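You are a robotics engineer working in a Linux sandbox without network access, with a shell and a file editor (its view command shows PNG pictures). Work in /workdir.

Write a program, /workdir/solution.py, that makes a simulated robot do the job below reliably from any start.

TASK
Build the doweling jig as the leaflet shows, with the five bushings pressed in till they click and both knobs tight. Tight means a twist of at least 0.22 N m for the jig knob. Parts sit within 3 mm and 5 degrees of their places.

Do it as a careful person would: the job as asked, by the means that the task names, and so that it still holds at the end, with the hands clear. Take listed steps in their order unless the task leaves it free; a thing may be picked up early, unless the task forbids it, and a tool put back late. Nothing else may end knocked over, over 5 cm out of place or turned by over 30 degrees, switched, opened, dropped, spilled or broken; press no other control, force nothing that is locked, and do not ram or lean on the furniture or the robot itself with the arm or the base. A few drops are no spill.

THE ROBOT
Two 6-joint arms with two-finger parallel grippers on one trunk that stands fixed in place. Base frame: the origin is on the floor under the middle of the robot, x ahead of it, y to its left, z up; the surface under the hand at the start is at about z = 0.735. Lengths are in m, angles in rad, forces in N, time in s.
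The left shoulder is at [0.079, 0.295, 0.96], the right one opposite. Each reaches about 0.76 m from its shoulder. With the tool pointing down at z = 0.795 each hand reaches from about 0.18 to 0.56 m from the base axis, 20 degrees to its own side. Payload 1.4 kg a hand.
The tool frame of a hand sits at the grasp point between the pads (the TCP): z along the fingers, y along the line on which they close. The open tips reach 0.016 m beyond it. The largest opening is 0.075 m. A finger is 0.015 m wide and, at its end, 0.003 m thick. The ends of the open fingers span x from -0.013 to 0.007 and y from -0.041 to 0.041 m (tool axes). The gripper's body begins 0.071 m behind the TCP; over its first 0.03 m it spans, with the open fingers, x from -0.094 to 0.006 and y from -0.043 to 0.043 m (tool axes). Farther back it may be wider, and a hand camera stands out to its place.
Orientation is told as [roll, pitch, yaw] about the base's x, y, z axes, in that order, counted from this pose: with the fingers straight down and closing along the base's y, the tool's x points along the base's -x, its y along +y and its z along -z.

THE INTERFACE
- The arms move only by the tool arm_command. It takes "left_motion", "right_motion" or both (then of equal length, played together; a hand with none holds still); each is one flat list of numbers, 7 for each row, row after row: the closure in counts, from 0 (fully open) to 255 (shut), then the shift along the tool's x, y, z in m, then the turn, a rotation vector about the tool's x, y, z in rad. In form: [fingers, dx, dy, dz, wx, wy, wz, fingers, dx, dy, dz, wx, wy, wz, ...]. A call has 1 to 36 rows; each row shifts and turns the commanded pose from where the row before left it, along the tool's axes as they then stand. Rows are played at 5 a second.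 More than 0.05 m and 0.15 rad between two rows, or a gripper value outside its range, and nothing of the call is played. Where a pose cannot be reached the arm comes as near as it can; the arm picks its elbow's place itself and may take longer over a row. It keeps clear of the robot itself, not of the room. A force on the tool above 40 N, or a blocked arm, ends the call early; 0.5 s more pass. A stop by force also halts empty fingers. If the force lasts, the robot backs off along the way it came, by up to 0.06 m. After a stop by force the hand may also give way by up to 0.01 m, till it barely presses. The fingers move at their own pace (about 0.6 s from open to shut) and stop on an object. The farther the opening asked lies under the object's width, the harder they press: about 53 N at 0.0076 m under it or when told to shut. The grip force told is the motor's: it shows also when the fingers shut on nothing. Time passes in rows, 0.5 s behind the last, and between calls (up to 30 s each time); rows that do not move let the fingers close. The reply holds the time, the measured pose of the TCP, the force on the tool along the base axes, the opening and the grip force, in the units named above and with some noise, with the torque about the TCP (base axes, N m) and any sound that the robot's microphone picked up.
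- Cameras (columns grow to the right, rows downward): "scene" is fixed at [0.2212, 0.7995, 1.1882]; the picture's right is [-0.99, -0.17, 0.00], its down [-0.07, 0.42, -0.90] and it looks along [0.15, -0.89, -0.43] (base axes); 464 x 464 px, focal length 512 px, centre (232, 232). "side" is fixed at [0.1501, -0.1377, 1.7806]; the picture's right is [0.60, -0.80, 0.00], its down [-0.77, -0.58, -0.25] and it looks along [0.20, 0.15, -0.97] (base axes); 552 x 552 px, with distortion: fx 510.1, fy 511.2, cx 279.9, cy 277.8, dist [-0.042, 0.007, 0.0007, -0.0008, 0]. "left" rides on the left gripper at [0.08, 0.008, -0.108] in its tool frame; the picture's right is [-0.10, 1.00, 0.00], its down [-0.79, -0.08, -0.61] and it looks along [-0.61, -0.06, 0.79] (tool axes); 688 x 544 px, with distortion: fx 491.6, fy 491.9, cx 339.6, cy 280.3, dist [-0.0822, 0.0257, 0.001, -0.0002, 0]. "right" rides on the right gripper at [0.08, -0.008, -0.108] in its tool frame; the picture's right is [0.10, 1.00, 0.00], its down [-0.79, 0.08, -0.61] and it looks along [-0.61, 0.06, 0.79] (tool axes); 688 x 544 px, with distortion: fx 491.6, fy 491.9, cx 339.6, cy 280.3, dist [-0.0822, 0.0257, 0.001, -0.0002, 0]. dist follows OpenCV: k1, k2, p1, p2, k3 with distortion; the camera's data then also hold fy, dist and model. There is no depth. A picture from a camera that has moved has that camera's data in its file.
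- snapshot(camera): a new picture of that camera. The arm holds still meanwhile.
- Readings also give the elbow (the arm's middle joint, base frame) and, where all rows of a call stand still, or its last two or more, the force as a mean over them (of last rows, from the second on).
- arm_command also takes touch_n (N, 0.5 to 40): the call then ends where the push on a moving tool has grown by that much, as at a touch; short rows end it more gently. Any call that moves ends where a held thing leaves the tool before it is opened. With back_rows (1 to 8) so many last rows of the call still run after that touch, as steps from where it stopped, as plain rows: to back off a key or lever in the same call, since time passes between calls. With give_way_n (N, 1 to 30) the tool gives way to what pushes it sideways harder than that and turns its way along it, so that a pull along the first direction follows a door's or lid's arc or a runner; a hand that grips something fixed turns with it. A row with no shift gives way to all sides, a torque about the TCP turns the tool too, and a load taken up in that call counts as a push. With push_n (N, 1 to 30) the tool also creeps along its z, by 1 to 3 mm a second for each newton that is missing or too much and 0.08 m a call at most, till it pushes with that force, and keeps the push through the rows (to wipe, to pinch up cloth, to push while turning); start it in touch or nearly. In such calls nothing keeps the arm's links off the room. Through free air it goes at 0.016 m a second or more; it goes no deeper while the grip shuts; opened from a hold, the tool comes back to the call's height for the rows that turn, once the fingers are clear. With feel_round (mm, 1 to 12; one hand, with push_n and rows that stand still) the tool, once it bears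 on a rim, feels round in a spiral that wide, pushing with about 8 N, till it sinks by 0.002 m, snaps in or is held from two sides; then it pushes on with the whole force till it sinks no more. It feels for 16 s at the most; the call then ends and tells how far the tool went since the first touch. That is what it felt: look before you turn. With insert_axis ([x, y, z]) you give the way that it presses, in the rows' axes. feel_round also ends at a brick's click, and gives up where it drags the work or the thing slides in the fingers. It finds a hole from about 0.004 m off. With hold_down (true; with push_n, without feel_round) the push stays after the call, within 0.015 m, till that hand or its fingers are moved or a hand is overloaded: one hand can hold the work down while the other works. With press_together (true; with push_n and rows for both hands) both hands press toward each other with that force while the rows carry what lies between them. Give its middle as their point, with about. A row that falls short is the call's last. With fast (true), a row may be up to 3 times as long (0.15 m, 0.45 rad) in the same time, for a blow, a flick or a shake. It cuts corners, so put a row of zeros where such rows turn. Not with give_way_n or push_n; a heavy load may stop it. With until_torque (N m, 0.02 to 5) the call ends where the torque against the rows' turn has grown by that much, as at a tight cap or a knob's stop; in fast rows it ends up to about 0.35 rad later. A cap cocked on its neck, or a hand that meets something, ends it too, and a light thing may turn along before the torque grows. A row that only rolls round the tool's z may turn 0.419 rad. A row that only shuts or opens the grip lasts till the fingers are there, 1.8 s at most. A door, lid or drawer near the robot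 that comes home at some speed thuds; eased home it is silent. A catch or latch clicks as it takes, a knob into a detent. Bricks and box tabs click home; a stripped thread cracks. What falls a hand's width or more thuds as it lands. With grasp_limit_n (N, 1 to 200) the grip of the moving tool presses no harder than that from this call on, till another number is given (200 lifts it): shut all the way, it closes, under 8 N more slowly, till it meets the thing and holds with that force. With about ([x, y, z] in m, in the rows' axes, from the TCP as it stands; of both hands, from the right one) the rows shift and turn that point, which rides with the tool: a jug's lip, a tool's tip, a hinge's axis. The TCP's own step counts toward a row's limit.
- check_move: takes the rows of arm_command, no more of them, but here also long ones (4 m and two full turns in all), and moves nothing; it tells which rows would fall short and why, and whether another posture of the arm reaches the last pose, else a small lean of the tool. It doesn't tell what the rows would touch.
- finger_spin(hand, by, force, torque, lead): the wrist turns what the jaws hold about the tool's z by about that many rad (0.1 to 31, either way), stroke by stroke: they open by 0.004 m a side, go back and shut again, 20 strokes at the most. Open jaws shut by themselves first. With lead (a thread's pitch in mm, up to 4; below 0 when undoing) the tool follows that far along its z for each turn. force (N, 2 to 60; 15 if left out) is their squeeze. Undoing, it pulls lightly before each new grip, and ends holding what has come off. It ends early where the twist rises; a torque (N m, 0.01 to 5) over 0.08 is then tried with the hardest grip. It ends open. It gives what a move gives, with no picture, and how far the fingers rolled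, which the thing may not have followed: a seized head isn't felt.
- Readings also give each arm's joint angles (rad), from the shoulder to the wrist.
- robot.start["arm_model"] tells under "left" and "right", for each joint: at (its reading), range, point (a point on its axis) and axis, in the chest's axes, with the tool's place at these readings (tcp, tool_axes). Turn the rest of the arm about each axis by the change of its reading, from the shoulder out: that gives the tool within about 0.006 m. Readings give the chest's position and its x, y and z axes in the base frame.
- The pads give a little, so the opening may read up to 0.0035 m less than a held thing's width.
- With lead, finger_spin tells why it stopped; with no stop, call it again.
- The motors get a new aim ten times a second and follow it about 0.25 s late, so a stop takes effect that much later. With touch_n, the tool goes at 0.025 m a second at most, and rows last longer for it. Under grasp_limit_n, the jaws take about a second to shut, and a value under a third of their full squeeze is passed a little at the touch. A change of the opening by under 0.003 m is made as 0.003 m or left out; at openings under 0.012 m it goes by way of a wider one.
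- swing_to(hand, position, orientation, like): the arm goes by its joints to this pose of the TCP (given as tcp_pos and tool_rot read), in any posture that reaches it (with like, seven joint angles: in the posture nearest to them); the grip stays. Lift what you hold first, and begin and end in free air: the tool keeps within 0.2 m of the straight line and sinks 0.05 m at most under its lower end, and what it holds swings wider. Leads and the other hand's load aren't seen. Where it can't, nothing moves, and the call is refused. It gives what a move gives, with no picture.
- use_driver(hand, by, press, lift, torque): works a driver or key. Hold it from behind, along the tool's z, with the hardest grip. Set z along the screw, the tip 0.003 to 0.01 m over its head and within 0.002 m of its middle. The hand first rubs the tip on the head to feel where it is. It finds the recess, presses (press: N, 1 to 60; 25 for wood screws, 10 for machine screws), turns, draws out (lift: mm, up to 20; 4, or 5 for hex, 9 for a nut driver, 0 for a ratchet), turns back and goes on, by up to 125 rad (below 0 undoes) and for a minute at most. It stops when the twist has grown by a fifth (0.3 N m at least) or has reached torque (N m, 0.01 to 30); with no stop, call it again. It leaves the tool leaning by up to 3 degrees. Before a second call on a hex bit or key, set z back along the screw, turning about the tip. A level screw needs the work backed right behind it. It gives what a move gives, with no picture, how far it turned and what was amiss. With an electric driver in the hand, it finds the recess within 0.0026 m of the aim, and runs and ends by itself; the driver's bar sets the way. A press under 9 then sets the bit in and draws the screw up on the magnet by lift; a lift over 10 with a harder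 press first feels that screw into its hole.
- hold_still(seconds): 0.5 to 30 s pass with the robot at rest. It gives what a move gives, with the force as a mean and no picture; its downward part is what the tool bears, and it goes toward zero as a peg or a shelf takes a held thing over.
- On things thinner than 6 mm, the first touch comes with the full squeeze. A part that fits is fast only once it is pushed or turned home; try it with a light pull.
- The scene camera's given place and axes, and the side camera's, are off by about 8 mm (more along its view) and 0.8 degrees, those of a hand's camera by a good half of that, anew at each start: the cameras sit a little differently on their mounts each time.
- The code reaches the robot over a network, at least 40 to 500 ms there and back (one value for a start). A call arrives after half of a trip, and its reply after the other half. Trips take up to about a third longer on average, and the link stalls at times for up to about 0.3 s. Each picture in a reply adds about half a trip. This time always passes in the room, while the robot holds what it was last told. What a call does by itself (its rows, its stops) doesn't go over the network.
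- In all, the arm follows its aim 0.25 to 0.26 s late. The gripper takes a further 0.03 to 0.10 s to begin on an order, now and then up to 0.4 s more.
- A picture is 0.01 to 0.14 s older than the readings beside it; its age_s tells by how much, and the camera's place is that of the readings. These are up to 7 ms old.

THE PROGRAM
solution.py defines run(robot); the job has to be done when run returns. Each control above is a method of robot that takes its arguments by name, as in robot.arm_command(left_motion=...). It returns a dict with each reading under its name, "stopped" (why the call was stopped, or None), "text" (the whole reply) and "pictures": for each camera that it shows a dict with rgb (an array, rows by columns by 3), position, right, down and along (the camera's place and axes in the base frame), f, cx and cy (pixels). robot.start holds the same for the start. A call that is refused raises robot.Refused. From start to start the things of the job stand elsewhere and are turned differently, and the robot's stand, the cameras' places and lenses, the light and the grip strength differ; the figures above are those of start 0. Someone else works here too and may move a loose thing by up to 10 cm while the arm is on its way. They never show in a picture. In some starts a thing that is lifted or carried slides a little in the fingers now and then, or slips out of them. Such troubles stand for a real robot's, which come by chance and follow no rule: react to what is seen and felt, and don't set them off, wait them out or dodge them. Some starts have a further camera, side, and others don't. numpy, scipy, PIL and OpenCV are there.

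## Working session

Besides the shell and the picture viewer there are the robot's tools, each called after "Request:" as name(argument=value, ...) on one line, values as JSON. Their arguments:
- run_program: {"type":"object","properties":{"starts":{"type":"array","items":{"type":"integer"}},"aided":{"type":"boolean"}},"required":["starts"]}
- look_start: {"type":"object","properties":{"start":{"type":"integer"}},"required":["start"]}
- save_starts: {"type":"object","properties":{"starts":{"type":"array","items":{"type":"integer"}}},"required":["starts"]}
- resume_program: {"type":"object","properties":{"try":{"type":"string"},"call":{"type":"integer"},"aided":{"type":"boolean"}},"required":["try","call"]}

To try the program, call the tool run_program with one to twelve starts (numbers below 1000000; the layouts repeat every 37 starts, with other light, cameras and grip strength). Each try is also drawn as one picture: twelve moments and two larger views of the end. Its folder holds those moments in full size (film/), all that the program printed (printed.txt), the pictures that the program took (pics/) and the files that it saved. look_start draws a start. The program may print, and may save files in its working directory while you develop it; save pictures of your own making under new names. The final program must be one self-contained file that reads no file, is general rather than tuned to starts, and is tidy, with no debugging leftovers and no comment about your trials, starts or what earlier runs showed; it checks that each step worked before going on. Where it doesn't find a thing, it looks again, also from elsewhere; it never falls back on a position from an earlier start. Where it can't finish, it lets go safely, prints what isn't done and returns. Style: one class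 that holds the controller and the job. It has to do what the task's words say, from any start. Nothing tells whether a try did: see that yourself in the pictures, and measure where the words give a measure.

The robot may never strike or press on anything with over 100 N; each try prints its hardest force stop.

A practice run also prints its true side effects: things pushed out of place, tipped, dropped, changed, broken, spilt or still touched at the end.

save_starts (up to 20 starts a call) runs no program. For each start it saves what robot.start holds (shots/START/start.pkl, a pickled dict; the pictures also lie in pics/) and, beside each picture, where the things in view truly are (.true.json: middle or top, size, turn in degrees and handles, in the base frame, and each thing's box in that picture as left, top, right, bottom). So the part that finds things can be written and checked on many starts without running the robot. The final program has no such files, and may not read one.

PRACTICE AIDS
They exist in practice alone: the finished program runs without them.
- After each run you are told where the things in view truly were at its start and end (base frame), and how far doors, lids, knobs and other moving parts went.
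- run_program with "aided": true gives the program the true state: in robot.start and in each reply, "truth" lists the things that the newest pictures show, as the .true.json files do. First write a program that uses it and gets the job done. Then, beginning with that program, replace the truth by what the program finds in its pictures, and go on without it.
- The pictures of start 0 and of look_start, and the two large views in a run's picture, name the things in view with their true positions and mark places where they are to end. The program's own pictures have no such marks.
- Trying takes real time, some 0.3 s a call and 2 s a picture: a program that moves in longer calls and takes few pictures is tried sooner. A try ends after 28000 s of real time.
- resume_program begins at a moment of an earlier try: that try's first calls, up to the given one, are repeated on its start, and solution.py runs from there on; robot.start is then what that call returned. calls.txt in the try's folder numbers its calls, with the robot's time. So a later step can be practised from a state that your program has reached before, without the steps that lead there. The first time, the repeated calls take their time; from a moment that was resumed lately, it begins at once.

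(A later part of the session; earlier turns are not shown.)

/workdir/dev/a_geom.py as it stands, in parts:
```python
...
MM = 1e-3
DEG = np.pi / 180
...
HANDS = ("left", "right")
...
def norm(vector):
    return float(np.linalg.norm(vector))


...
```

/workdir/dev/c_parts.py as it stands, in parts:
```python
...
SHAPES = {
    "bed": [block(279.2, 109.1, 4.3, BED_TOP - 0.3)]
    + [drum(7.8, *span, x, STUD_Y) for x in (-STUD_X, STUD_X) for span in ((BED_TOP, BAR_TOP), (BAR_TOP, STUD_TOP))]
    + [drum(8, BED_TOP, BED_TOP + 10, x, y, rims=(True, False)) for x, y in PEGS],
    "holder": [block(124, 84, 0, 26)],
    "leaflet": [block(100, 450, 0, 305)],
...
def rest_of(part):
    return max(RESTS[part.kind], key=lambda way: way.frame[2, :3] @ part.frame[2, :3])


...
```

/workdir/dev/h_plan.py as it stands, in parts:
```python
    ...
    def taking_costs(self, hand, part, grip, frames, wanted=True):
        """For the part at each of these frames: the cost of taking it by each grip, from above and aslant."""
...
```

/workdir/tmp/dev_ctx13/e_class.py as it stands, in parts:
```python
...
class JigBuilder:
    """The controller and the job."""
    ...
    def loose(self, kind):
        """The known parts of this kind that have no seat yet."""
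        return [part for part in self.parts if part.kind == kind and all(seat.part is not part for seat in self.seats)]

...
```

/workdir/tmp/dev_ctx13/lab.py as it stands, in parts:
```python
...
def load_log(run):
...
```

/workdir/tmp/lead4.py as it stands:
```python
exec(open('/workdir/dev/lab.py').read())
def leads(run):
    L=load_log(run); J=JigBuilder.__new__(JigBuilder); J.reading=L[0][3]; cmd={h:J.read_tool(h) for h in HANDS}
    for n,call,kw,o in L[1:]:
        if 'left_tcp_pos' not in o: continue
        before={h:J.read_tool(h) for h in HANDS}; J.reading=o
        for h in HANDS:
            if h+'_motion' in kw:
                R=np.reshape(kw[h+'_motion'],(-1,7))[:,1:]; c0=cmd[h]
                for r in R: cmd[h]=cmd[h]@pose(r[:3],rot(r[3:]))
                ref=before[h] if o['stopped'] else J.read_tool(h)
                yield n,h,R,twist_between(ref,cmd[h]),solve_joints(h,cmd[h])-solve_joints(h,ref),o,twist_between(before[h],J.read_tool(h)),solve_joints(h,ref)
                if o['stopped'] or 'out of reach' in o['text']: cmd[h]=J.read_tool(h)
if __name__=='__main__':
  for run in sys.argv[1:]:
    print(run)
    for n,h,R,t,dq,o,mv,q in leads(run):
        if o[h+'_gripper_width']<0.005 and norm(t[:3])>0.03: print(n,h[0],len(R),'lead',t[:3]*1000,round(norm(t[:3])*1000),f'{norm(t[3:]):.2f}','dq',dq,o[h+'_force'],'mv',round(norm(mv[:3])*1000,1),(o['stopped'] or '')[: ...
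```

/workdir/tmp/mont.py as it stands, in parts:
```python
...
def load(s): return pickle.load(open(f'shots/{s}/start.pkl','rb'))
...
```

```bash
cd /workdir; export OMP_NUM_THREADS=1; cat > tmp/lead8.py <<'E'
__name__='x'
exec(open('/workdir/tmp/lead4.py').read())
for a in sys.argv[1:]:
    run,hand,a,b=a.split(':'); a,b=int(a),int(b); print(run)
    for n,h,rows,t,dq,o,mv,q in leads(run):
        if h[0]==hand and a<=n<=b: print(n,len(rows),'lead',np.round(t[:3]*1000,1),'mv',np.round(mv[:3]*1000,1),'q',np.round(q/DEG).astype(int),'dq',np.round(dq/DEG,1),o[h+'_force'],o[h+'_gripper_width'],o[h+'_tcp_pos'][2],[l[:60] for l in o['text'].split('\n') if not l.startswith(('t:','left_','right_','chest','stops so','left joints','right joints'))] or '')
E
python3 tmp/lead8.py 027_start155:r:603:634 027_start183:r:483:492 027_start184:l:345:359 027_start150:l:440:451 027_start180:r:248:259 027_start117:r:645:657
```

```text
027_start155
604 3 lead [-2.  -0.7  7.5] mv [-1.7 -1.  20.1] q [ 25  48 -31 -21  18  67] dq [ 0.1 -1.5  0.9 -0.2 -0.2 -1.1] [-2.9, -2.0, -0.9] 0.0505 0.8779 
605 22 lead [-12.9  -3.3  -6.3] mv [ 131.3 -306.7  -70.1] q [ -9  61 -37 -48  -4  -5] dq [-0.6 -2.   5.1 -1.9 -0.2 -0.7] [-0.1, 0.4, 1.2] 0.0604 0.8078 
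606 2 lead [-10.3  -1.   -2.9] mv [10.3  1.   2.9] q [ -9  64 -43 -45  -4  -5] dq [-0.3 -2.6  5.6 -2.4 -0.2 -0.5] [-1.6, 0.8, 1.0] 0.0604 0.8107 
607 2 lead [-11.3  -2.2  -4. ] mv [11.3  2.2  4. ] q [ -8  66 -49 -43  -4  -4] dq [-0.4 -2.8  6.1 -2.3 -0.  -0.5] [-2.4, 0.4, 0.5] 0.0604 0.8147 
608 3 lead [-8.3 -2.7  7.3] mv [-3.   0.5 18.7] q [ -8  67 -56 -36  -4  -4] dq [-0.4 -4.8  7.8 -3.3  0.  -0.5] [-5.4, 1.2, -1.3] 0.0604 0.8334 
609 6 lead [-11.1  -3.1   2.4] mv [-19.7  -5.8 -34.3] q [-11  65 -43 -42  12  29] dq [-0.6 -3.5  6.2 -2.4 -0.  -0.4] [3.1, 0.2, 0.1] 0.0604 0.7991 
610 3 lead [-11.5  -4.    2. ] mv [-10.7  -2.1 -12.2] q [-12  62 -36 -47  12  29] dq [-0.7 -3.1  5.5 -2.3 -0.  -0.7] [5.7, -1.6, -1.0] 0.0604 0.7869 
612 2 lead [-11.6  -3.5  -3.8] mv [ 1.8 -5.7  1.3] q [-12  62 -36 -47  12  30] dq [-0.7 -2.4  5.5 -2.6  0.  -0.7] [-1.8, 0.8, 0.3] 0.0454 0.7882 
613 3 lead [-13.1  -2.3  -4.5] mv [  1.4  -0.7 -22. ] q [-12  64 -35 -50  12  30] dq [-0.6 -2.2  5.3 -2.2  0.1 -0.6] [-2.3, -0.6, -0.2] 0.0454 0.7662 
614 2 lead [-11.2  -0.6  -3.6] mv [11.2  0.6  3.6] q [-12  67 -41 -47  12  30] dq [-0.4 -2.7  6.2 -3.   0.1 -0.5] [-3.4, 0.0, 0.8] 0.0454 0.7698 
615 2 lead [-12.1  -1.   -4.5] mv [12.1  1.   4.5] q [-12  70 -49 -44  12  31] dq [-0.4 -3.2  7.4 -3.4 -0.1 -0.6] [5.2, -0.9, 0.5] 0.0454 0.7743 
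616 3 lead [-9.4 -2.2  8.3] mv [-2.7  1.2 17.2] q [-12  71 -53 -38  12  31] dq [-0.4 -5.4  8.8 -4.  -0.1 -0.6] [-0.3, 0.2, -0.8] 0.0454 0.7915 
617 10 lead [-10.6  -1.4   3.1] mv [-22.9  18.7   4.3] q [ -6  64 -42 -39 -18 -42] dq [-0.3 -3.3  5.6 -1.8 -0.2 -1.1] [-5.1, 0.1, -0.5] 0.0604 0.7958 
618 2 lead [-11.9  -5.    1.1] mv [-5.6 -2.8 -8.5] q [ -7  63 -38 -42 -18 -42] dq [-0.7 -3.1  5.6 -2.  -0.3 -1.1] [1.8, 0.1, 0.2] 0.0604 0.7873 
620 3 lead [-11.7  -4.6  -2.4] mv [ 4.8 -9.1 -2.8] q [ -7  69 -48 -33 -22 -54] dq [-0.7 -2.8  6.  -2.1 -0.  -1.1] [-2.5, 0.2, 1.0] 0.0454 0.7845 
621 3 lead [-11.6  -3.2  -3. ] mv [  3.2  -7.4 -18.4] q [ -8  73 -53 -33 -22 -54] dq [-0.5 -3.4  7.5 -3.3  0.  -0.6] [-6.8, 0.9, 0.1] 0.0454 0.7661 
622 2 lead [-13.4  -2.1  -3.6] mv [1.8 0.3 0. ] q [ -8  73 -53 -33 -22 -53] dq [-0.5 -4.   8.8 -3.8  0.2 -0.6] [0.8, 0.2, 0.3] 0.0454 0.7661 
623 2 lead [-12.2  -0.6   0.4] mv [-2.9 -0.4 -4.5] q [ -8  73 -51 -34 -22 -53] dq [-0.4 -4.   7.8 -3.   0.3 -0.6] [6.5, -0.6, -1.5] 0.0454 0.7616 
624 2 lead [-11.3  -0.9   2.5] mv [0.2 1.8 1.8] q [ -8  73 -52 -33 -22 -53] dq [-0.4 -4.5  8.4 -3.4  0.4 -0.6] [-1.3, 0.2, 0.3] 0.0454 0.7634 
625 4 lead [-12.7  -2.5  -3.8] mv [ 3.8 -1.7  1.2] q [ -8  73 -52 -34 -21 -53] dq [-0.5 -3.5  7.7 -3.2  0.2 -0.8] [4.1, 0.4, -1.2] 0.0454 0.7646 
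626 4 lead [-13.5  -3.2  -4.8] mv [-0.6 -0.9 -5.4] q [ -8  73 -52 -35 -21 -53] dq [-0.6 -3.   6.9 -2.6 -0.  -0.8] [-0.7, 0.8, 0.4] 0.0454 0.7592 
627 2 lead [-6.1 -1.6  5.7] mv [ 6.1  1.6 -5.7] q [ -8  82 -67 -27 -21 -52] dq [-0.3 -8.1 15.2 -8.1  0.  -0.6] [2.3, -0.3, -0.2] 0.0454 0.7535 
628 2 lead [-10.8   0.3 -10.3] mv [10.8 -0.3 10.3] q [ -7  83 -72 -25 -21 -52] dq [-0.1 -1.5  5.2 -1.2  0.  -0.1] [-1.9, 0.0, 1.5] 0.0454 0.7638 ['right hand out of reach, approached as far as the arm can: r']
629 1 lead [ 4.5 -0.  10.5] mv [-5.1  0.1 -0.6] q [ -8  83 -72 -24 -21 -52] dq [ 0.1  0.6 -3.5  1.7 -0.1 -0.1] [-1.8, -0.1, 0.1] 0.0454 0.7632 
630 10 lead [10.5 -4.1 15.6] mv [-24.   -1.8  22.1] q [-12  57 -24 -57   9  19] dq [-0.2 -1.  -1.  -0.6  0.1 -0.1] [-0.9, 0.9, 0.0] 0.0604 0.7853 
631 2 lead [ 0.4 -1.1  0.3] mv [-0.4  1.1 -0.3] q [-12  57 -24 -57   9  19] dq [-0.1 -0.2  0.4 -0.5 -0.1 -0.2] [-0.7, 0.7, -0.4] 0.0604 0.785 
632 2 lead [ 0.8 -0.8  1.5] mv [-0.8  0.8 -1.5] q [-12  57 -24 -57   9  19] dq [-0.1 -0.1 -0.1 -0.   0.1 -0.1] [0.3, 0.2, 0.0] 0.0604 0.7835 
633 3 lead [ 3.7 -1.5 10.4] mv [-2.9  0.7 21.1] q [-12  56 -27 -51   9  19] dq [-0.1 -1.2  0.1 -0.4 -0.  -0.1] [0.0, -0.5, -0.9] 0.0604 0.8046 
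634 6 lead [ 1.3 -1.5  2.3] mv [ -1.7 -22.2 -11.2] q [-17  63 -39 -38  25  59] dq [-0.2 -0.7  0.9 -1.1  0.4 -0.3] [-2.6, 0.7, -0.7] 0.0604 0.7934 
027_start183
483 12 lead [ 2.4 -0.8 -3.4] mv [ 116.2 -163.8  -73.1] q [ 20  56 -26 -32  -6 102] dq [-0.1  1.4 -1.8  0.9 -0.1 -0.2] [-2.6, -1.4, 0.6] 0.0479 0.803 
484 3 lead [ 3.7  0.  -1.4] mv [  1.2  -1.6 -20.3] q [ 19  59 -26 -33  -6 101] dq [-0.   1.1 -1.8  0.6 -0.3 -0.2] [-1.5, 0.5, -0.1] 0.0479 0.7827 
486 2 lead [ 2.1 -1.9 -3. ] mv [ 3.5  0.8 -2. ] q [ 19  59 -26 -35  -6 101] dq [-0.1  1.1 -1.4  0.6 -0.4  0. ] [0.5, 0.2, 0.2] 0.034 0.7807 
487 3 lead [ 1.7 -1.9 -1.8] mv [ -1.2  -1.8 -19.8] q [ 19  61 -26 -37  -6 101] dq [-0.2  0.5 -0.6  0.1 -0.3  0.1] [3.7, 2.0, -0.8] 0.034 0.7609 
488 4 lead [ 1.2 -2.6 -5.1] mv [ 0.1  0.7 -3.5] q [ 19  61 -25 -38  -6 101] dq [-0.3  0.7 -0.2 -0.5 -0.1  0.2] [0.4, -0.1, 2.2] 0.034 0.7574 
489 3 lead [ 0.3 -3.3 -8.6] mv [0.5 0.  0.2] q [ 19  61 -24 -39  -6 101] dq [-0.3  1.4 -0.7  0.  -0.2  0.4] [1.3, 0.3, 3.2] 0.034 0.7576 
490 3 lead [ -0.6  -3.6 -11.3] mv [-0.1 -0.4 -0.7] q [ 19  61 -25 -38  -6 102] dq [-0.3  1.7 -0.5 -0.3 -0.3  0.4] [-2.3, -0.2, 4.3] 0.034 0.7569 
491 2 lead [ -1.6  -3.8 -13.9] mv [ 0.1 -0.1 -0.2] q [ 19  61 -25 -38  -6 102] dq [-0.3  1.9 -0.3 -0.6 -0.3  0.5] [0.0, -0.3, 4.8] 0.034 0.7567 
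492 2 lead [ 0.7 -1.5 -1. ] mv [-0.7  1.5  1. ] q [ 19  61 -25 -38  -6 101] dq [-0.2  0.3 -0.3  0.1 -0.   0.2] [1.5, 0.2, -0.1] 0.034 0.7577 
027_start184
346 21 lead [ 4.2 -1.9 -1.7] mv [ 318.1 -419.3 -189.1] q [ -32   62  -35  -45  -11 -100] dq [ 0.2  1.6 -2.8  1.2 -0.3 -0.6] [-1.7, 1.8, -0.2] 0.0425 0.7987 
347 3 lead [ 1.6 -0.9 -1.7] mv [ 10.2  -6.1 -15. ] q [ -32   67  -41  -45  -11 -101] dq [ 0.2  1.2 -2.2  1.3 -0.6 -0.2] [-3.1, 0.5, -0.3] 0.0425 0.7837 
349 2 lead [-1.   1.9 -4.3] mv [-0.7 -2.7 -1.5] q [ -32   67  -41  -44  -12 -102] dq [ 0.2  0.6 -0.5  0.6 -0.4 -0.1] [-0.4, -0.8, -0.1] 0.0284 0.7822 
350 2 lead [ 3.8 -0.   5.2] mv [ -7.4   4.8 -12. ] q [ -32   67  -39  -45  -12 -102] dq [ 0.2  0.  -1.1  0.6 -0.2 -0. ] [-2.7, 1.5, 0.5] 0.0284 0.7702 
351 2 lead [ 3.7 -1.2  8.2] mv [ 4.8 -0.8  6.4] q [ -31   67  -40  -45  -12 -102] dq [ 0.1 -0.4 -0.9  0.4  0.1  0.2] [-5.8, 3.2, 0.4] 0.0284 0.7766 
352 2 lead [ 0.3 -0.3 -2. ] mv [ 7.2 -5.9 -1.8] q [ -32   69  -43  -45  -12 -102] dq [-0.1  0.6 -0.9  0.4  0.4  0.3] [-3.0, 0.7, -0.1] 0.0284 0.7748 
353 2 lead [-0.6 -1.1 -4. ] mv [-2.6  1.7 -8.2] q [ -32   69  -42  -46  -12 -102] dq [-0.2  1.2 -1.7  1.   0.2  0.2] [4.0, -2.0, -1.0] 0.0284 0.7666 
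354 5 lead [-0.8 -1.2 -6.4] mv [ 1.2 -2.5 -6.7] q [ -32   71  -45  -45  -12 -102] dq [-0.2  1.4 -1.5  0.7  0.2  0.1] [-0.3, 1.2, 0.3] 0.0284 0.7599 
355 2 lead [-1.6 -1.  -8.1] mv [ 0.5 -0.3 -0.7] q [ -32   71  -45  -45  -11 -102] dq [-0.2  1.2 -0.8  0.1 -0.   0.2] [-6.4, 3.6, 3.3] 0.0284 0.7592 
356 2 lead [ -2.7  -0.7 -10.1] mv [ 0.3 -0.1  0.3] q [ -32   71  -45  -45  -12 -102] dq [-0.1  1.1 -0.2 -0.3 -0.3  0.1] [-0.6, 1.1, 4.0] 0.0284 0.7595 
357 2 lead [ -3.5   0.1 -12.5] mv [-0.3 -0.4  0.4] q [ -32   71  -44  -46  -12 -102] dq [-0.   1.3 -0.1 -0.3 -0.5 -0. ] [2.5, -1.5, 1.9] 0.0284 0.7599 
358 2 lead [ -4.7   0.1 -14.2] mv [ 0.4  0.7 -0.6] q [ -32   71  -44  -46  -12 -102] dq [-0.   1.5 -0.2 -0.1 -0.7 -0.1] [-0.5, 1.3, 4.4] 0.0284 0.7593 
359 2 lead [-0.8 -0.7 -0.8] mv [0.8 0.7 0.8] q [ -32   71  -44  -46  -11 -102] dq [-0.1  0.1 -0.2  0.1 -0.1  0. ] [1.6, -1.3, 0.7] 0.0284 0.7601 
027_start150
440 29 lead [ 0.6  1.6 -1.3] mv [-3.8 -7.2 -5.4] q [-38  33  37 -62  37 -77] dq [ 0.2  0.6 -0.1 -0.1  0.4 -0.6] [0.0, 0.2, 1.3] 0.0395 0.7947 
441 3 lead [ 1.   2.4 -0.8] mv [  0.2   0.7 -17. ] q [-38  37  36 -65  37 -77] dq [ 0.3  0.1  0.5 -1.   0.5 -0.8] [-0.7, -0.1, 1.3] 0.0395 0.7777 
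443 2 lead [-1.6  2.1 -2.7] mv [ 0.5 -0.8 -3.4] q [-38  37  37 -66  37 -78] dq [ 0.1  0.2  0.9 -1.3  0.2 -0.5] [-0.1, -0.1, 0.8] 0.0255 0.7743 
444 2 lead [-2.1  1.6 -3. ] mv [-2.1  0.3 -1.5] q [-38  37  37 -67  37 -77] dq [ 0.   0.1  0.9 -1.3 -0.2 -0.4] [-0.4, 0.1, 1.5] 0.0255 0.7728 
445 3 lead [-1.8  2.  -4.3] mv [ -1.   -1.1 -16.2] q [-38  40  37 -70  37 -77] dq [ 0.1  0.6  0.6 -1.3  0.  -0.4] [-0.7, 0.9, 0.0] 0.0255 0.7566 
446 5 lead [-1.   1.  -5.7] mv [-0.4  1.4 -7.9] q [-38  42  37 -72  37 -78] dq [-0.   1.3 -0.  -1.   0.1 -0.1] [0.3, 0.3, 4.2] 0.0255 0.7487 
447 2 lead [-0.4  0.7 -7.8] mv [ 0.1 -0.7  0.6] q [-38  42  37 -71  37 -77] dq [ 0.1  1.6 -0.1 -1.5 -0.1  0. ] [-1.1, 0.9, 7.1] 0.0253 0.7493 
448 2 lead [ 0.   0.2 -9.9] mv [0.2 0.2 0.1] q [-38  42  36 -70  37 -77] dq [ 0.1  1.8  0.2 -2.6 -0.2  0. ] [-2.0, 1.5, 6.7] 0.0253 0.7494 
449 2 lead [ -0.   -0.3 -12.1] mv [0.5 0.  0. ] q [-38  42  37 -71  37 -77] dq [ 0.2  2.   0.2 -3.1 -0.6  0.1] [-2.5, 0.8, 12.0] 0.0251 0.7494 
450 2 lead [  0.1  -0.8 -14.2] mv [-0.2  0.   0. ] q [-38  42  37 -71  37 -77] dq [ 0.3  2.1  0.3 -3.9 -1.  -0.1] [-2.9, 1.5, 11.8] 0.0252 0.7494 
451 2 lead [ 0.7  0.1 -1.7] mv [-0.7 -0.1  1.7] q [-38  42  36 -70  37 -77] dq [ 0.1  0.3  0.1 -0.8  0.   0.1] [-0.1, 0.7, -0.1] 0.0255 0.7511 
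027_start180
248 22 lead [-2.2 -0.2 -5.3] mv [ -31.4  570.1 -181.9] q [ 55  62 -27 -32  35 -60] dq [ 0.2  0.1  1.1 -1.3  0.1 -0.5] [-0.3, 0.9, -0.1] 0.0435 0.8082 
249 3 lead [-2.7 -0.2 -3.4] mv [ -1.2   2.5 -21.8] q [ 55  64 -26 -34  35 -61] dq [ 0.2  0.   1.  -1.   0.2 -0.6] [1.0, 0.1, -0.3] 0.0435 0.7864 
251 2 lead [-1.4  2.  -2.3] mv [-1.1  1.  -4.6] q [ 55  65 -27 -35  35 -61] dq [ 0.2  0.1  0.4 -1.   0.1 -0.8] [-1.4, -2.9, 0.7] 0.0274 0.7818 
252 2 lead [-2.3  0.6 -2.4] mv [2.1 3.6 1.3] q [ 55  65 -28 -35  35 -62] dq [ 0.3 -0.1  0.7 -0.8 -0.1 -0.5] [2.8, 2.3, -0.5] 0.0274 0.7831 
253 3 lead [-1.3  0.4 -2.9] mv [ -1.2   1.8 -16.2] q [ 56  68 -29 -36  35 -62] dq [ 0.2  0.   0.6 -0.9 -0.1 -0.2] [-0.6, -1.7, 0.6] 0.0274 0.7669 
254 4 lead [-0.5  0.7 -5.4] mv [ 0.3  1.  -5.6] q [ 56  69 -30 -36  35 -61] dq [ 0.1  0.2  0.8 -1.6 -0.2 -0.4] [-1.0, -1.8, 1.1] 0.0276 0.7613 
255 2 lead [ 0.3  0.9 -7.8] mv [ 0.1  0.2 -0.2] q [ 56  69 -30 -36  35 -61] dq [ 0.1  0.2  1.2 -2.4 -0.3 -0.5] [-1.1, -2.7, 2.8] 0.0276 0.7611 
256 2 lead [  0.1   1.2 -10.1] mv [ 1.  -0.2  0. ] q [ 56  69 -30 -36  35 -61] dq [ 0.2  0.2  1.8 -3.4 -0.4 -0.6] [0.8, -0.7, 2.3] 0.0276 0.7611 
257 2 lead [  0.3   1.5 -12.6] mv [-0.4  0.   0.1] q [ 56  69 -29 -37  36 -61] dq [ 0.2  0.7  1.2 -3.2 -0.8 -0.7] [1.4, 0.3, 4.4] 0.0276 0.7612 
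258 2 lead [  1.    1.8 -14.8] mv [-0.5  0.  -0.3] q [ 56  69 -29 -37  36 -62] dq [ 0.3  1.2  0.5 -2.8 -1.2 -0.7] [1.0, -1.8, 2.8] 0.0276 0.7609 
259 2 lead [ 0.   0.5 -0.8] mv [ 0.  -0.5  0.8] q [ 56  69 -29 -37  36 -62] dq [ 0.1  0.1  0.  -0.2 -0.1 -0. ] [-1.7, -1.6, 0.9] 0.0274 0.7617 
027_start117
645 33 lead [-8.5  1.9 -2. ] mv [  -0.3 -355.8  -72.6] q [-25  25  25 -48   1 -86] dq [-0.3 -1.1  2.3 -0.9 -0.  -0.5] [-0.9, 0.3, -0.1] 0.0598 0.8097 
646 3 lead [-7.   1.4 -2.1] mv [-10.1   2.4 -16.7] q [-25  26  28 -52   1 -87] dq [-0.4 -0.8  2.  -0.9  0.1 -0.9] [0.2, 0.1, -0.4] 0.0598 0.793 
648 2 lead [-3.4 -0.2  0.3] mv [-0.6  0.1 -7.5] q [-25  28  28 -53   1 -87] dq [-0.4 -1.   1.5 -0.9  0.2 -0.9] [-1.2, 0.6, -0.2] 0.0459 0.7855 
649 2 lead [-3.5 -0.5  1.1] mv [ 3.6 -1.4  1.6] q [-25  28  28 -53   1 -87] dq [-0.4 -1.1  1.5 -0.9  0.2 -0.6] [-0.4, 0.4, 0.5] 0.0459 0.7871 
650 3 lead [-5.9  0.5 -2.7] mv [  2.2  -1.2 -12.3] q [-25  30  28 -56   1 -87] dq [-0.5 -0.6  1.9 -1.4  0.2 -0.4] [-0.3, -0.6, 0.9] 0.0459 0.7748 
651 2 lead [-4.2 -0.5 -0.5] mv [-4.1  1.9 -6. ] q [-25  30  29 -57   1 -87] dq [-0.4 -0.6  1.2 -0.6  0.  -0.5] [-0.3, 0.2, 0.8] 0.0459 0.7688 
652 2 lead [-3.4 -0.7  0.7] mv [ 0.9 -0.8  1. ] q [-25  30  29 -57   1 -87] dq [-0.3 -0.8  1.  -0.4 -0.1 -0.5] [-0.8, 0.2, -0.5] 0.0459 0.7698 
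653 4 lead [-3.9 -0.4 -2.1] mv [ 1.3 -0.5 -3.9] q [-25  31  29 -58   1 -87] dq [-0.3 -0.2  1.1 -0.7 -0.1 -0.5] [-0.2, -0.6, 0.0] 0.0459 0.7659 
654 2 lead [-4.2  0.1 -1.7] mv [-0.3 -0.1 -3.3] q [-25  32  29 -58   1 -87] dq [-0.3 -0.4  1.3 -0.8  0.  -0.6] [-0.8, 0.3, 0.0] 0.0459 0.7626 
655 2 lead [-5.9 -0.9 -8.9] mv [1.7 1.  7.2] q [-25  30  29 -57   2 -87] dq [-0.3  0.8  1.3 -1.6 -0.7 -0.5] [-0.6, 0.7, 6.6] 0.0279 0.7698 
656 2 lead [-3.2 -1.  -2.2] mv [-2.7  0.1 -6.7] q [-25  32  29 -57   1 -87] dq [-0.3 -0.4  1.4 -1.3 -0.2 -0.6] [-0.9, -0.6, 0.3] 0.0459 0.7631 
657 2 lead [-3.9  1.  -0.3] mv [ 3.9 -1.   0.3] q [-25  32  28 -57   1 -87] dq [-0.1 -0.4  0.9 -0.2  0.  -0.4] [0.2, -0.2, 0.7] 0.0459 0.7634 
```

```bash
cd /workdir; export OMP_NUM_THREADS=1; cat > tmp/lead9.py <<'E'
__name__='x'
exec(open('/workdir/tmp/lead4.py').read())
# free-air lead after long moves, to find where the command model goes astray
for run in sys.argv[1:]:
    for hand in HANDS:
        out=[]
        for n,h,rows,t,dq,o,mv,q in leads(run):
            if h==hand:
                if o['stopped'] or 'out of reach' in o['text']: out.append(f"[{n}{'S' if o['stopped'] else 'R'}]")
                elif len(rows)>8 and norm(mv[:3])>0.05 and not np.abs(rows[-1]).max()>1e-6: out.append(f"{n}:{norm(t[:3])*1000:.0f}")
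        print(run,hand,' '.join(out))
E
python3 tmp/lead9.py 027_start155 027_start151 027_start117 | cut -c1-900; grep -h "  pull " runs/02[2347]*/notes.txt | awk '{print $4}' | sort | uniq -c; grep -c "pull False" runs/02[2347]*/notes.txt | grep -v ":0"; grep -h "picked knob" runs/02[2347]*/notes.txt | awk '{print $6}' | cut -d/ -f1 | sort -n | uniq -c | tr '\n' ' '
```

```text
027_start155 left 1:2 7:2 13:2 16:3 19:3 302:2 311:2 320:3 355:2 365:2 375:3
027_start155 right 1:1 7:3 13:1 20:3 29:4 46:5 54:2 69:4 78:3 104:5 112:2 136:3 145:2 191:3 201:1 226:3 235:2 261:4 274:2 301:2 321:3 331:2 354:3 376:3 387:3 412:4 420:5 437:5 446:3 461:3 469:3 [583S] 605:15 [628R] 647:5 [752S] 770:8
027_start151 left 1:2 7:5 13:3 16:2 19:2 88:6 96:3 138:5 150:2 159:2 262:2 290:9 307:2 321:5 330:2 347:4 358:4 369:6 386:5 502:6 514:4 517:6 529:2 537:7 654:4 [821S] 843:7
027_start151 right 1:1 7:2 13:3 20:3 23:4 36:3 56:3 67:4 87:2 160:6 173:1 205:3 213:7 261:4 308:3 320:4 348:4 [355S] 357:6 387:12 397:12 412:10 426:12 433:16 443:13 456:8 475:10 501:6 538:14 552:7 576:9 583:9 602:7 611:8 626:8 635:7 653:6 844:12 853:12 [980S] 1000:6
027_start117 left 1:1 7:4 13:2 16:2 27:2 33:3 39:3 42:2 132:5 165:2 244:3 252:3 268:3 350:4 360:2 378:5 400:4 411:5 423:2 431:4
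027_start117 right 1:1 7:2 13:1 19:3 27:3 33:1 39:2 45:2 67:3 77:2 93:3 123:3 166:3 179:1 208:2 218:2 243:4 269:2 279:4 291:3 317:4 349:3 401:4 410:5 432:4 440:4 469:5 [477R] 478:3 493:4 501:5 518:7 527:6 [627S] 645:9 662:6 671:3 794:6
      7 False
     64 True
runs/022_start25/notes.txt:1
runs/022_start38/notes.txt:1
runs/024_start116/notes.txt:1
runs/027_start117/notes.txt:2
runs/027_start157/notes.txt:1
runs/027_start180/notes.txt:1
      1 0.0       4 38.7      15 38.8      33 38.9      13 39.0       1 39.5       1 39.8       2 45.4       1 45.9       3 60.4 
```

```bash
cd /workdir; export OMP_NUM_THREADS=1; cat tmp/slips.py; python3 tmp/lead8.py 027_start152:r:305:309; python3 - <<'E'
exec(open('/workdir/dev/lab.py').read())
L={n:(kw,o) for n,name,kw,o in load_log('027_start152')}
print(np.reshape(L[307][0]['right_motion'],(-1,7))[:,1:4]*1000)
for n in (305,306,307,308,309): print(n,L[n][1]['t'],L[n][1]['right_tcp_pos'],[(t['centre'],t['tilt']) for t in L[n][1].get('truth') or [] if 'medium' in t['name']])
E
```

```text
exec(open('/workdir/dev/lab.py').read())
for d in sorted(glob.glob('/workdir/runs/0*')):
    run=os.path.basename(d)
    if not os.path.exists(d+'/log.pkl') or run<'013': continue
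    try: L=load_log(run)
    except Exception as e: continue
    for i,(n,call,kw,o) in enumerate(L):
        if o.get('stopped') and 'left the tool' in o['stopped']:
            h='left' if 'left hand' in o['stopped'] else 'right'; p=np.array(o[h+'_tcp_pos'])
            a=L[i-1][3].get('truth') or []; b=L[min(i+2,len(L)-1)][3].get('truth') or []
            s=''
            if a:
                k=min(a,key=lambda t:norm(t['centre']-np.array(L[i-1][3][h+'_tcp_pos']))); c=[t for t in b if t['name']==k['name']]
                s=f"{k['name']} {k['centre']} -> "+str([(t['centre'],t['tilt']) for t in c])
            print(run,n,o['stopped'][:18],len(kw[h+'_motion'])//7,p,s)
027_start152
305 2 lead [ 0.4  0.6 -2.4] mv [ 0.2  0.3 -0.1] q [  47   27   48 -117   -6   -9] dq [-0.   0.6 -0.4  0.1  0.1  0.1] [0.4, -0.8, 0.6] 0.0183 0.7627 
306 3 lead [3.9 2.8 3.6] mv [-3.2 -3.  46.9] q [  47   17   47 -104   -6   -9] dq [-0.2 -0.  -0.9  0.4  0.1  0.1] [0.0, -0.2, -1.8] 0.0183 0.8096 
307 26 lead [ 145.4 -189.7   70.6] mv [ 13.6 -16.1  84.4] q [  47   17   47 -104   -6   -9] dq [-55.1  19.4 -40.6  61.3  45.5 -80.2] [-2.2, -1.8, -1.0] 0.0 0.894 ['heard: thud', 'stopped in row 7 (right hand): the held thing left the tool;']
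308 13 lead [1.4 0.1 0.1] mv [ 33.1 -42.1  35.7] q [ 21  25  -1 -24  15 -82] dq [-0.2  0.5 -0.6  0.4  0.3 -0.1] [-2.3, -0.1, -0.7] 0.0751 0.9297 ['heard: thud']
309 1 lead [1.4 0.1 0. ] mv [0.  0.  0.1] q [ 21  25   0 -24  15 -82] dq [-0.2  0.5 -0.7  0.5  0.3 -0.1] [-2.2, -0.5, -0.5] 0.0751 0.9298 
[[-20.37   0.97 -20.3 ]
 [-18.33   0.34 -23.66]
 [-15.79  -0.33 -26.78]
 [  0.     0.     0.  ]
 [  1.37  -9.07   4.21]
 [ -0.01  -9.25   3.58]
 [ -1.42  -9.25   2.92]
 [ -2.87  -9.09   2.23]
 [ -4.3   -8.74   1.51]
 [ -5.72  -8.23   0.77]
 [ -7.08  -7.54  -0.01]
 [ -8.36  -6.68  -0.81]
 [ -9.54  -5.67  -1.64]
 [-10.6   -4.52  -2.5 ]
 [-11.52  -3.25  -3.39]
 [-12.28  -1.87  -4.3 ]
 [-12.86  -0.41  -5.24]
 [-13.25   1.11  -6.19]
 [-13.45   2.66  -7.17]
 [-13.44   4.22  -8.16]
 [-13.23   5.76  -9.16]
 [-12.82   7.25 -10.17]
 [-12.21   8.67 -11.18]
 [  0.     0.     0.  ]
 [-16.6   -0.42  19.8 ]
 [  0.     0.     0.  ]]
305 507.1 [0.3309, -0.024, 0.7627] [([0.391, -0.001, 0.744], 79), ([0.346, -0.023, 0.744], 79)]
306 508.4 [0.3277, -0.027, 0.8096] [([0.391, -0.001, 0.744], 79), ([0.342, -0.026, 0.79], 78)]
307 510.3 [0.3413, -0.0431, 0.894] [([0.391, -0.001, 0.744], 79), ([0.164, -0.135, 0.416], 2)]
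308 513.7 [0.3744, -0.0852, 0.9297] [([0.391, -0.001, 0.744], 79), ([0.146, -0.069, 0.055], 79)]
309 514.5 [0.3744, -0.0852, 0.9298] [([0.391, -0.001, 0.744], 79), ([0.146, -0.069, 0.055], 79)]
```

```bash
cd /workdir; export OMP_NUM_THREADS=1; python3 tmp/slips.py | cut -c1-230; grep -v "sight " runs/027_start155/notes.txt | awk -F'[][ ]' '$2>=570 && $2<=604' | cut -c1-200;  python3 tmp/lead8.py 027_start155:r:580:590 027_start151:r:350:358
```

```text
015_start14 298 stopped in row 23  33 [ 0.41 -0.03  0.86] jig knob [0.436, -0.03, 0.848] -> [([0.44, -0.029, 0.848], 0), ([0.342, -0.401, 0.748], 0)]
015_start14 299 stopped in row 2 ( 3 [ 0.41 -0.03  0.87] jig knob [0.44, -0.029, 0.848] -> [([0.44, -0.029, 0.848], 0), ([0.342, -0.401, 0.748], 0)]
017_start1 295 stopped in row 4 ( 26 [ 0.34 -0.12  0.89] guide bar [0.338, -0.116, 0.79] -> [([0.363, -0.108, 0.745], 0)]
018_start9 87 stopped in row 3 ( 3 [0.32 0.28 0.81] turned spacer [0.322, 0.283, 0.755] -> [([0.324, 0.283, 0.755], 0), ([0.263, 0.141, 0.755], 0)]
021_start16 360 stopped in row 1 ( 19 [0.33 0.08 0.82] large drill bushing [0.323, 0.073, 0.761] -> [([0.325, 0.059, 0.746], 79)]
022_start25 161 stopped in row 3 ( 10 [ 0.27 -0.06  0.89] guide bar [0.269, -0.05, 0.792] -> [([0.288, -0.059, 0.745], 0)]
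022_start25 209 stopped in row 1 ( 18 [0.3  0.17 0.81] small drill bushing [0.297, 0.182, 0.754] -> [([0.608, 0.191, 0.743], 79), ([0.334, 0.142, 0.743], 79)]
022_start32 182 stopped in row 5 ( 10 [ 0.28 -0.01  0.9 ] guide bar [0.258, -0.022, 0.79] -> [([0.302, -0.026, 0.754], 90)]
022_start34 726 stopped in row 3 ( 3 [ 0.64 -0.41  0.81] jig knob [0.64, -0.405, 0.748] -> [([0.53, -0.028, 0.848], 0), ([0.637, -0.404, 0.748], 0)]
023_start55 328 stopped in row 6 ( 14 [0.41 0.01 0.9 ] large drill bushing [0.391, 0.067, 0.791] -> [([0.454, 0.094, 0.746], 79)]
023_start65 755 stopped in row 4 ( 31 [ 0.5  -0.48  0.9 ] jig knob [0.519, -0.486, 0.791] -> [([0.502, -0.478, 0.748], 0), ([0.482, -0.128, 0.848], 0)]
023_start71 294 stopped in row 16  17 [ 0.39 -0.01  0.83] medium drill bushing [0.681, 0.141, 0.769] -> [([0.148, -0.057, 0.055], 79), ([0.705, 0.194, 0.744], 79)]
024_start116 780 stopped in row 4 ( 32 [ 0.48 -0.31  0.9 ] jig knob [0.484, -0.31, 0.795] -> [([0.423, -0.374, 0.751], 56), ([0.485, 0.02, 0.848], 0)]
024_start125 243 stopped in row 5 ( 11 [0.32 0.01 0.8 ] small drill bushing [0.305, 0.038, 0.79] -> [([0.312, 0.029, 0.743], 79), ([0.536, 0.174, 0.743], 79)]
027_start152 307 stopped in row 7 ( 26 [ 0.34 -0.04  0.89] medium drill bushing [0.342, -0.026, 0.79] -> [([0.391, -0.001, 0.744], 79), ([0.146, -0.069, 0.055], 79)]
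[577 1106s]   stroke 172/174 F12 [0.06, -0.01, 0.03, 0.1] [(0.79, -95.0), (0.848, 114.0)]
[583 1116s]   ! arm_command stopped in row 3 (right hand): the torque grew by the amount asked; the commanded pose is now the measured one ['stopped in row 3 (right hand): the torque grew by the amoun
[584 1118s]   stroke 8/174 F12 [np.float64(0.26)] [(0.79, -94.0), (0.849, 106.0)]
[601 1144s]   stroke 22/45 F22 [0.18, 0.3, 0.37, 0.39, 0.4, 0.31, 0.4, 0.5, 0.56] [(0.79, -94.0), (0.848, 91.0)]
[604 1148s] == checkpoint knob
[604 1148s] plan knob right cost 0.6 stage False lean 25>25 roll 0 aslant 0 0s
027_start155
580 2 lead [ 0.   1.  -3.6] mv [ 2.3  1.8 -3.1] q [ 25  54 -38 -14  20  91] dq [ 0.1  0.7 -0.4  0.   0.  -0. ] [-2.6, -0.8, -0.5] 0.0504 0.8606 
581 2 lead [ 1.1  1.8 -3.6] mv [-1.1 -0.8  0. ] q [ 25  54 -38 -14  20  91] dq [ 0.1  0.7 -0.4 -0.3 -0.  -0. ] [0.0, 0.1, 0.9] 0.0374 0.8606 
582 2 lead [-13.6  -9.9 -38.6] mv [-1.  -1.1 -1.6] q [ 25  54 -37 -14  20  90] dq [ 0.   4.2  1.4  0.3 -1.2  0.1] [-1.5, 0.7, 11.0] 0.0374 0.859 
583 8 lead [-27.1 -14.9 -40.9] mv [-4.6 -0.5  1.7] q [ 25  54 -37 -14  20  90] dq [  0.7  -5.4  19.5 -20.6  -7.  -47.5] [-8.1, -4.8, -0.2] 0.0374 0.8607 ['stopped in row 3 (right hand): the torque grew by the amount']
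584 2 lead [-0.5 -0.4 -0.4] mv [0.5 0.4 0.4] q [ 25  51 -34 -18  20  82] dq [ 0.  -0.5  0.9 -0.7 -0.1 -0.3] [-4.5, -1.4, -0.2] 0.0374 0.8611 
585 2 lead [-3.2 -1.2 -0.6] mv [2.7 0.8 0.2] q [ 25  52 -35 -17  20  83] dq [-0.  -1.   1.9 -1.   0.1 -1. ] [1.1, 0.7, 1.0] 0.0504 0.8613 
587 2 lead [-4.4  0.3  0.4] mv [-0.1  1.8 -0.1] q [ 25  52 -35 -15  20  91] dq [ 0.1 -0.8  1.3 -0.4  0.3 -1.1] [-4.7, -2.7, -0.6] 0.0504 0.8612 
588 2 lead [-4.9  1.4  3.6] mv [-3.9 -0.9 -2.8] q [ 25  52 -34 -16  20  91] dq [ 0.2 -1.3  1.6 -0.6  0.6 -1.6] [-0.3, 0.2, -0.7] 0.0504 0.8584 
589 2 lead [-4.8  1.5  5.4] mv [-0.6  1.1  1.3] q [ 26  52 -34 -16  20  90] dq [ 0.1 -1.6  1.8 -0.7  0.8 -1.6] [0.1, 0.1, 0.6] 0.0504 0.8597 
590 2 lead [-4.3  2.   4.8] mv [-0.5 -0.5  0.6] q [ 25  52 -34 -16  20  90] dq [ 0.2 -1.5  1.6 -0.7  0.7 -1.5] [1.7, 0.3, 0.6] 0.0382 0.8603 
027_start151
350 2 lead [ 0.4  3.1 -1.8] mv [0.3 0.2 0.1] q [ 32  52 -31 -40  -9 107] dq [ 0.3  1.1 -1.8  1.  -0.2 -0.4] [-0.8, -0.5, 0.4] 0.0 0.876 
351 4 lead [-0.2  2.6 -1.4] mv [  0.5   4.4 -17.4] q [ 32  54 -31 -41 -10 107] dq [ 0.3  1.  -1.7  1.2 -0.2 -0.5] [1.8, 1.3, -0.3] 0.0 0.8586 
352 4 lead [-0.1  0.1 -4.1] mv [-0.8  2.  -3.9] q [ 32  54 -30 -42 -10 107] dq [ 0.   1.  -1.   0.7 -0.1 -0.4] [-0.4, -0.1, 1.1] 0.0 0.8547 
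353 4 lead [-29.2  -9.9 -44.7] mv [-1.6  0.3 -2.8] q [ 32  54 -29 -43 -10 107] dq [-0.   3.3  1.   4.6  2.7 -0.5] [2.7, 2.4, 8.6] 0.0 0.8519 
354 4 lead [-61.2 -20.8 -82.6] mv [-2.4 -0.8 -3.3] q [ 32  54 -28 -43  -9 107] dq [-0.   6.9  1.4  9.3  5.7 -1.1] [-0.8, -0.7, 14.6] 0.0 0.8486 
355 3 lead [ -77.   -20.9 -106.7] mv [ 6.1 -0.2  5.4] q [ 32  54 -28 -43  -9 107] dq [ 0.1  9.1  2.4  9.3  8.2 -1. ] [0.2, -0.2, 0.7] 0.0 0.854 ['heard: snap', 'stopped in row 3 (right hand): the arm was blocked (hand on ']
356 2 lead [ 7.2  1.8 12. ] mv [-9.4 -1.3 13.7] q [ 32  54 -34 -36  -9 107] dq [-0.  -0.8 -0.4 -1.2 -0.7 -0.1] [-3.9, -3.4, -0.8] 0.0 0.8677 
357 21 lead [-2.8  2.7 -4. ] mv [-326.  -367.6  126.4] q [-33   1  11 -10  -1   5] dq [-0.6 -2.4  2.9 -2.3  1.1 -0.1] [1.7, -0.5, 0.5] 0.0 0.9941 
```

```bash
cd /workdir; export OMP_NUM_THREADS=1; cat > tmp/k32.py <<'E'
exec(open('/workdir/dev/lab.py').read())
def load_cp(run,n):
    J=JigBuilder.__new__(JigBuilder); vars(J).update(pickle.load(open(f'/workdir/runs/{run}/cp{n:03d}.pkl','rb')))
    for p in J.parts: p.shape=SHAPES.get(p.kind,p.shape)
    return J
def take(J,p): return {h:round(float(J.taking_costs(h,p,rest_of(p).grip,p.frame[None]).min()),1) for h in HANDS}
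if __name__=='__main__':
  run='027_start180'
  for f in sorted(glob.glob(f'/workdir/runs/{run}/cp*.pkl')):
    n=int(f[-7:-4]); J=load_cp(run,n); p=min(J.loose('knob'),key=lambda p:p.frame[0,3]); print(n,[s.kind for s in J.seats if not s.done][0],p.frame[:3,3]*1000,take(J,p))
  print(J.calibration['left'][:6]/DEG,J.calibration['right'][:6]/DEG)
  old=hand_at
  for sl in 35,32,28,0:
    def hand_at(h,t,w):
        a,b=old(h,t,w); b=b.copy(); b[-3:]=sl*MM; return a,b
    print(sl,take(J,p))
E
python3 tmp/k32.py; python3 - <<'E'
import pickle,numpy as np
T=pickle.load(open('/workdir/tmp/T.pkl','rb'))
for s in range(37):
    near=[(t['name'][-12:],t['centre'][:2]) for t in T[s] if t['centre'][0]<0.225 and 'jig' in t['name']+' jig'*('bushing' in t['name'] or 'spacer' in t['name'])]
    bed=[t['centre'][:2] for t in T[s] if t['name']=='jig bed']
    if near: print(s,bed,near)
E
```

```text
18 stop [178.71 -19.43 735.  ] {'left': 5.0, 'right': 5.2}
70 fence [178.71 -19.43 735.  ] {'left': 4.9, 'right': 5.2}
94 spacer [178.71 -19.43 735.  ] {'left': 4.9, 'right': 5.2}
133 spacer [178.71 -19.43 735.  ] {'left': 4.9, 'right': 5.2}
172 bar [178.71 -19.43 735.  ] {'left': 4.9, 'right': 5.2}
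208 small bushing [178.71 -19.43 735.  ] {'left': inf, 'right': inf}
246 medium bushing [178.71 -19.43 735.  ] {'left': inf, 'right': inf}
314 large bushing [178.71 -19.43 735.  ] {'left': inf, 'right': inf}
349 medium bushing [178.71 -19.43 735.  ] {'left': inf, 'right': inf}
406 small bushing [178.71 -19.43 735.  ] {'left': inf, 'right': inf}
460 washer [178.71 -19.43 735.  ] {'left': inf, 'right': inf}
492 washer [178.71 -19.43 735.  ] {'left': inf, 'right': inf}
518 knob [178.71 -19.43 735.  ] {'left': inf, 'right': inf}
662 knob [178.71 -19.43 735.  ] {'left': inf, 'right': inf}
[ 0.09 -0.3   1.13  0.2   0.12  2.81] [-0.43  0.51  0.55  0.81  0.85 -3.38]
35 {'left': inf, 'right': inf}
32 {'left': inf, 'right': inf}
28 {'left': inf, 'right': inf}
0 {'left': 4.3, 'right': 5.2}
6 [[0.382, -0.14]] [('k jig washer', [0.179, -0.42]), ('k jig washer', [0.183, -0.295])]
9 [[0.382, -0.04]] [('k jig washer', [0.222, -0.313]), ('jig knob', [0.188, -0.071])]
15 [[0.432, -0.19]] [('k jig washer', [0.224, -0.459])]
24 [[0.382, -0.04]] [('jig stop', [0.203, -0.31]), ('k jig washer', [0.189, 0.027])]
29 [[0.382, -0.14]] [('k jig washer', [0.186, -0.139])]
32 [[0.382, -0.04]] [('jig stop', [0.206, -0.327]), ('rill bushing', [0.204, 0.199]), ('rill bushing', [0.21, 0.152]), ('jig knob', [0.186, -0.02])]
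```

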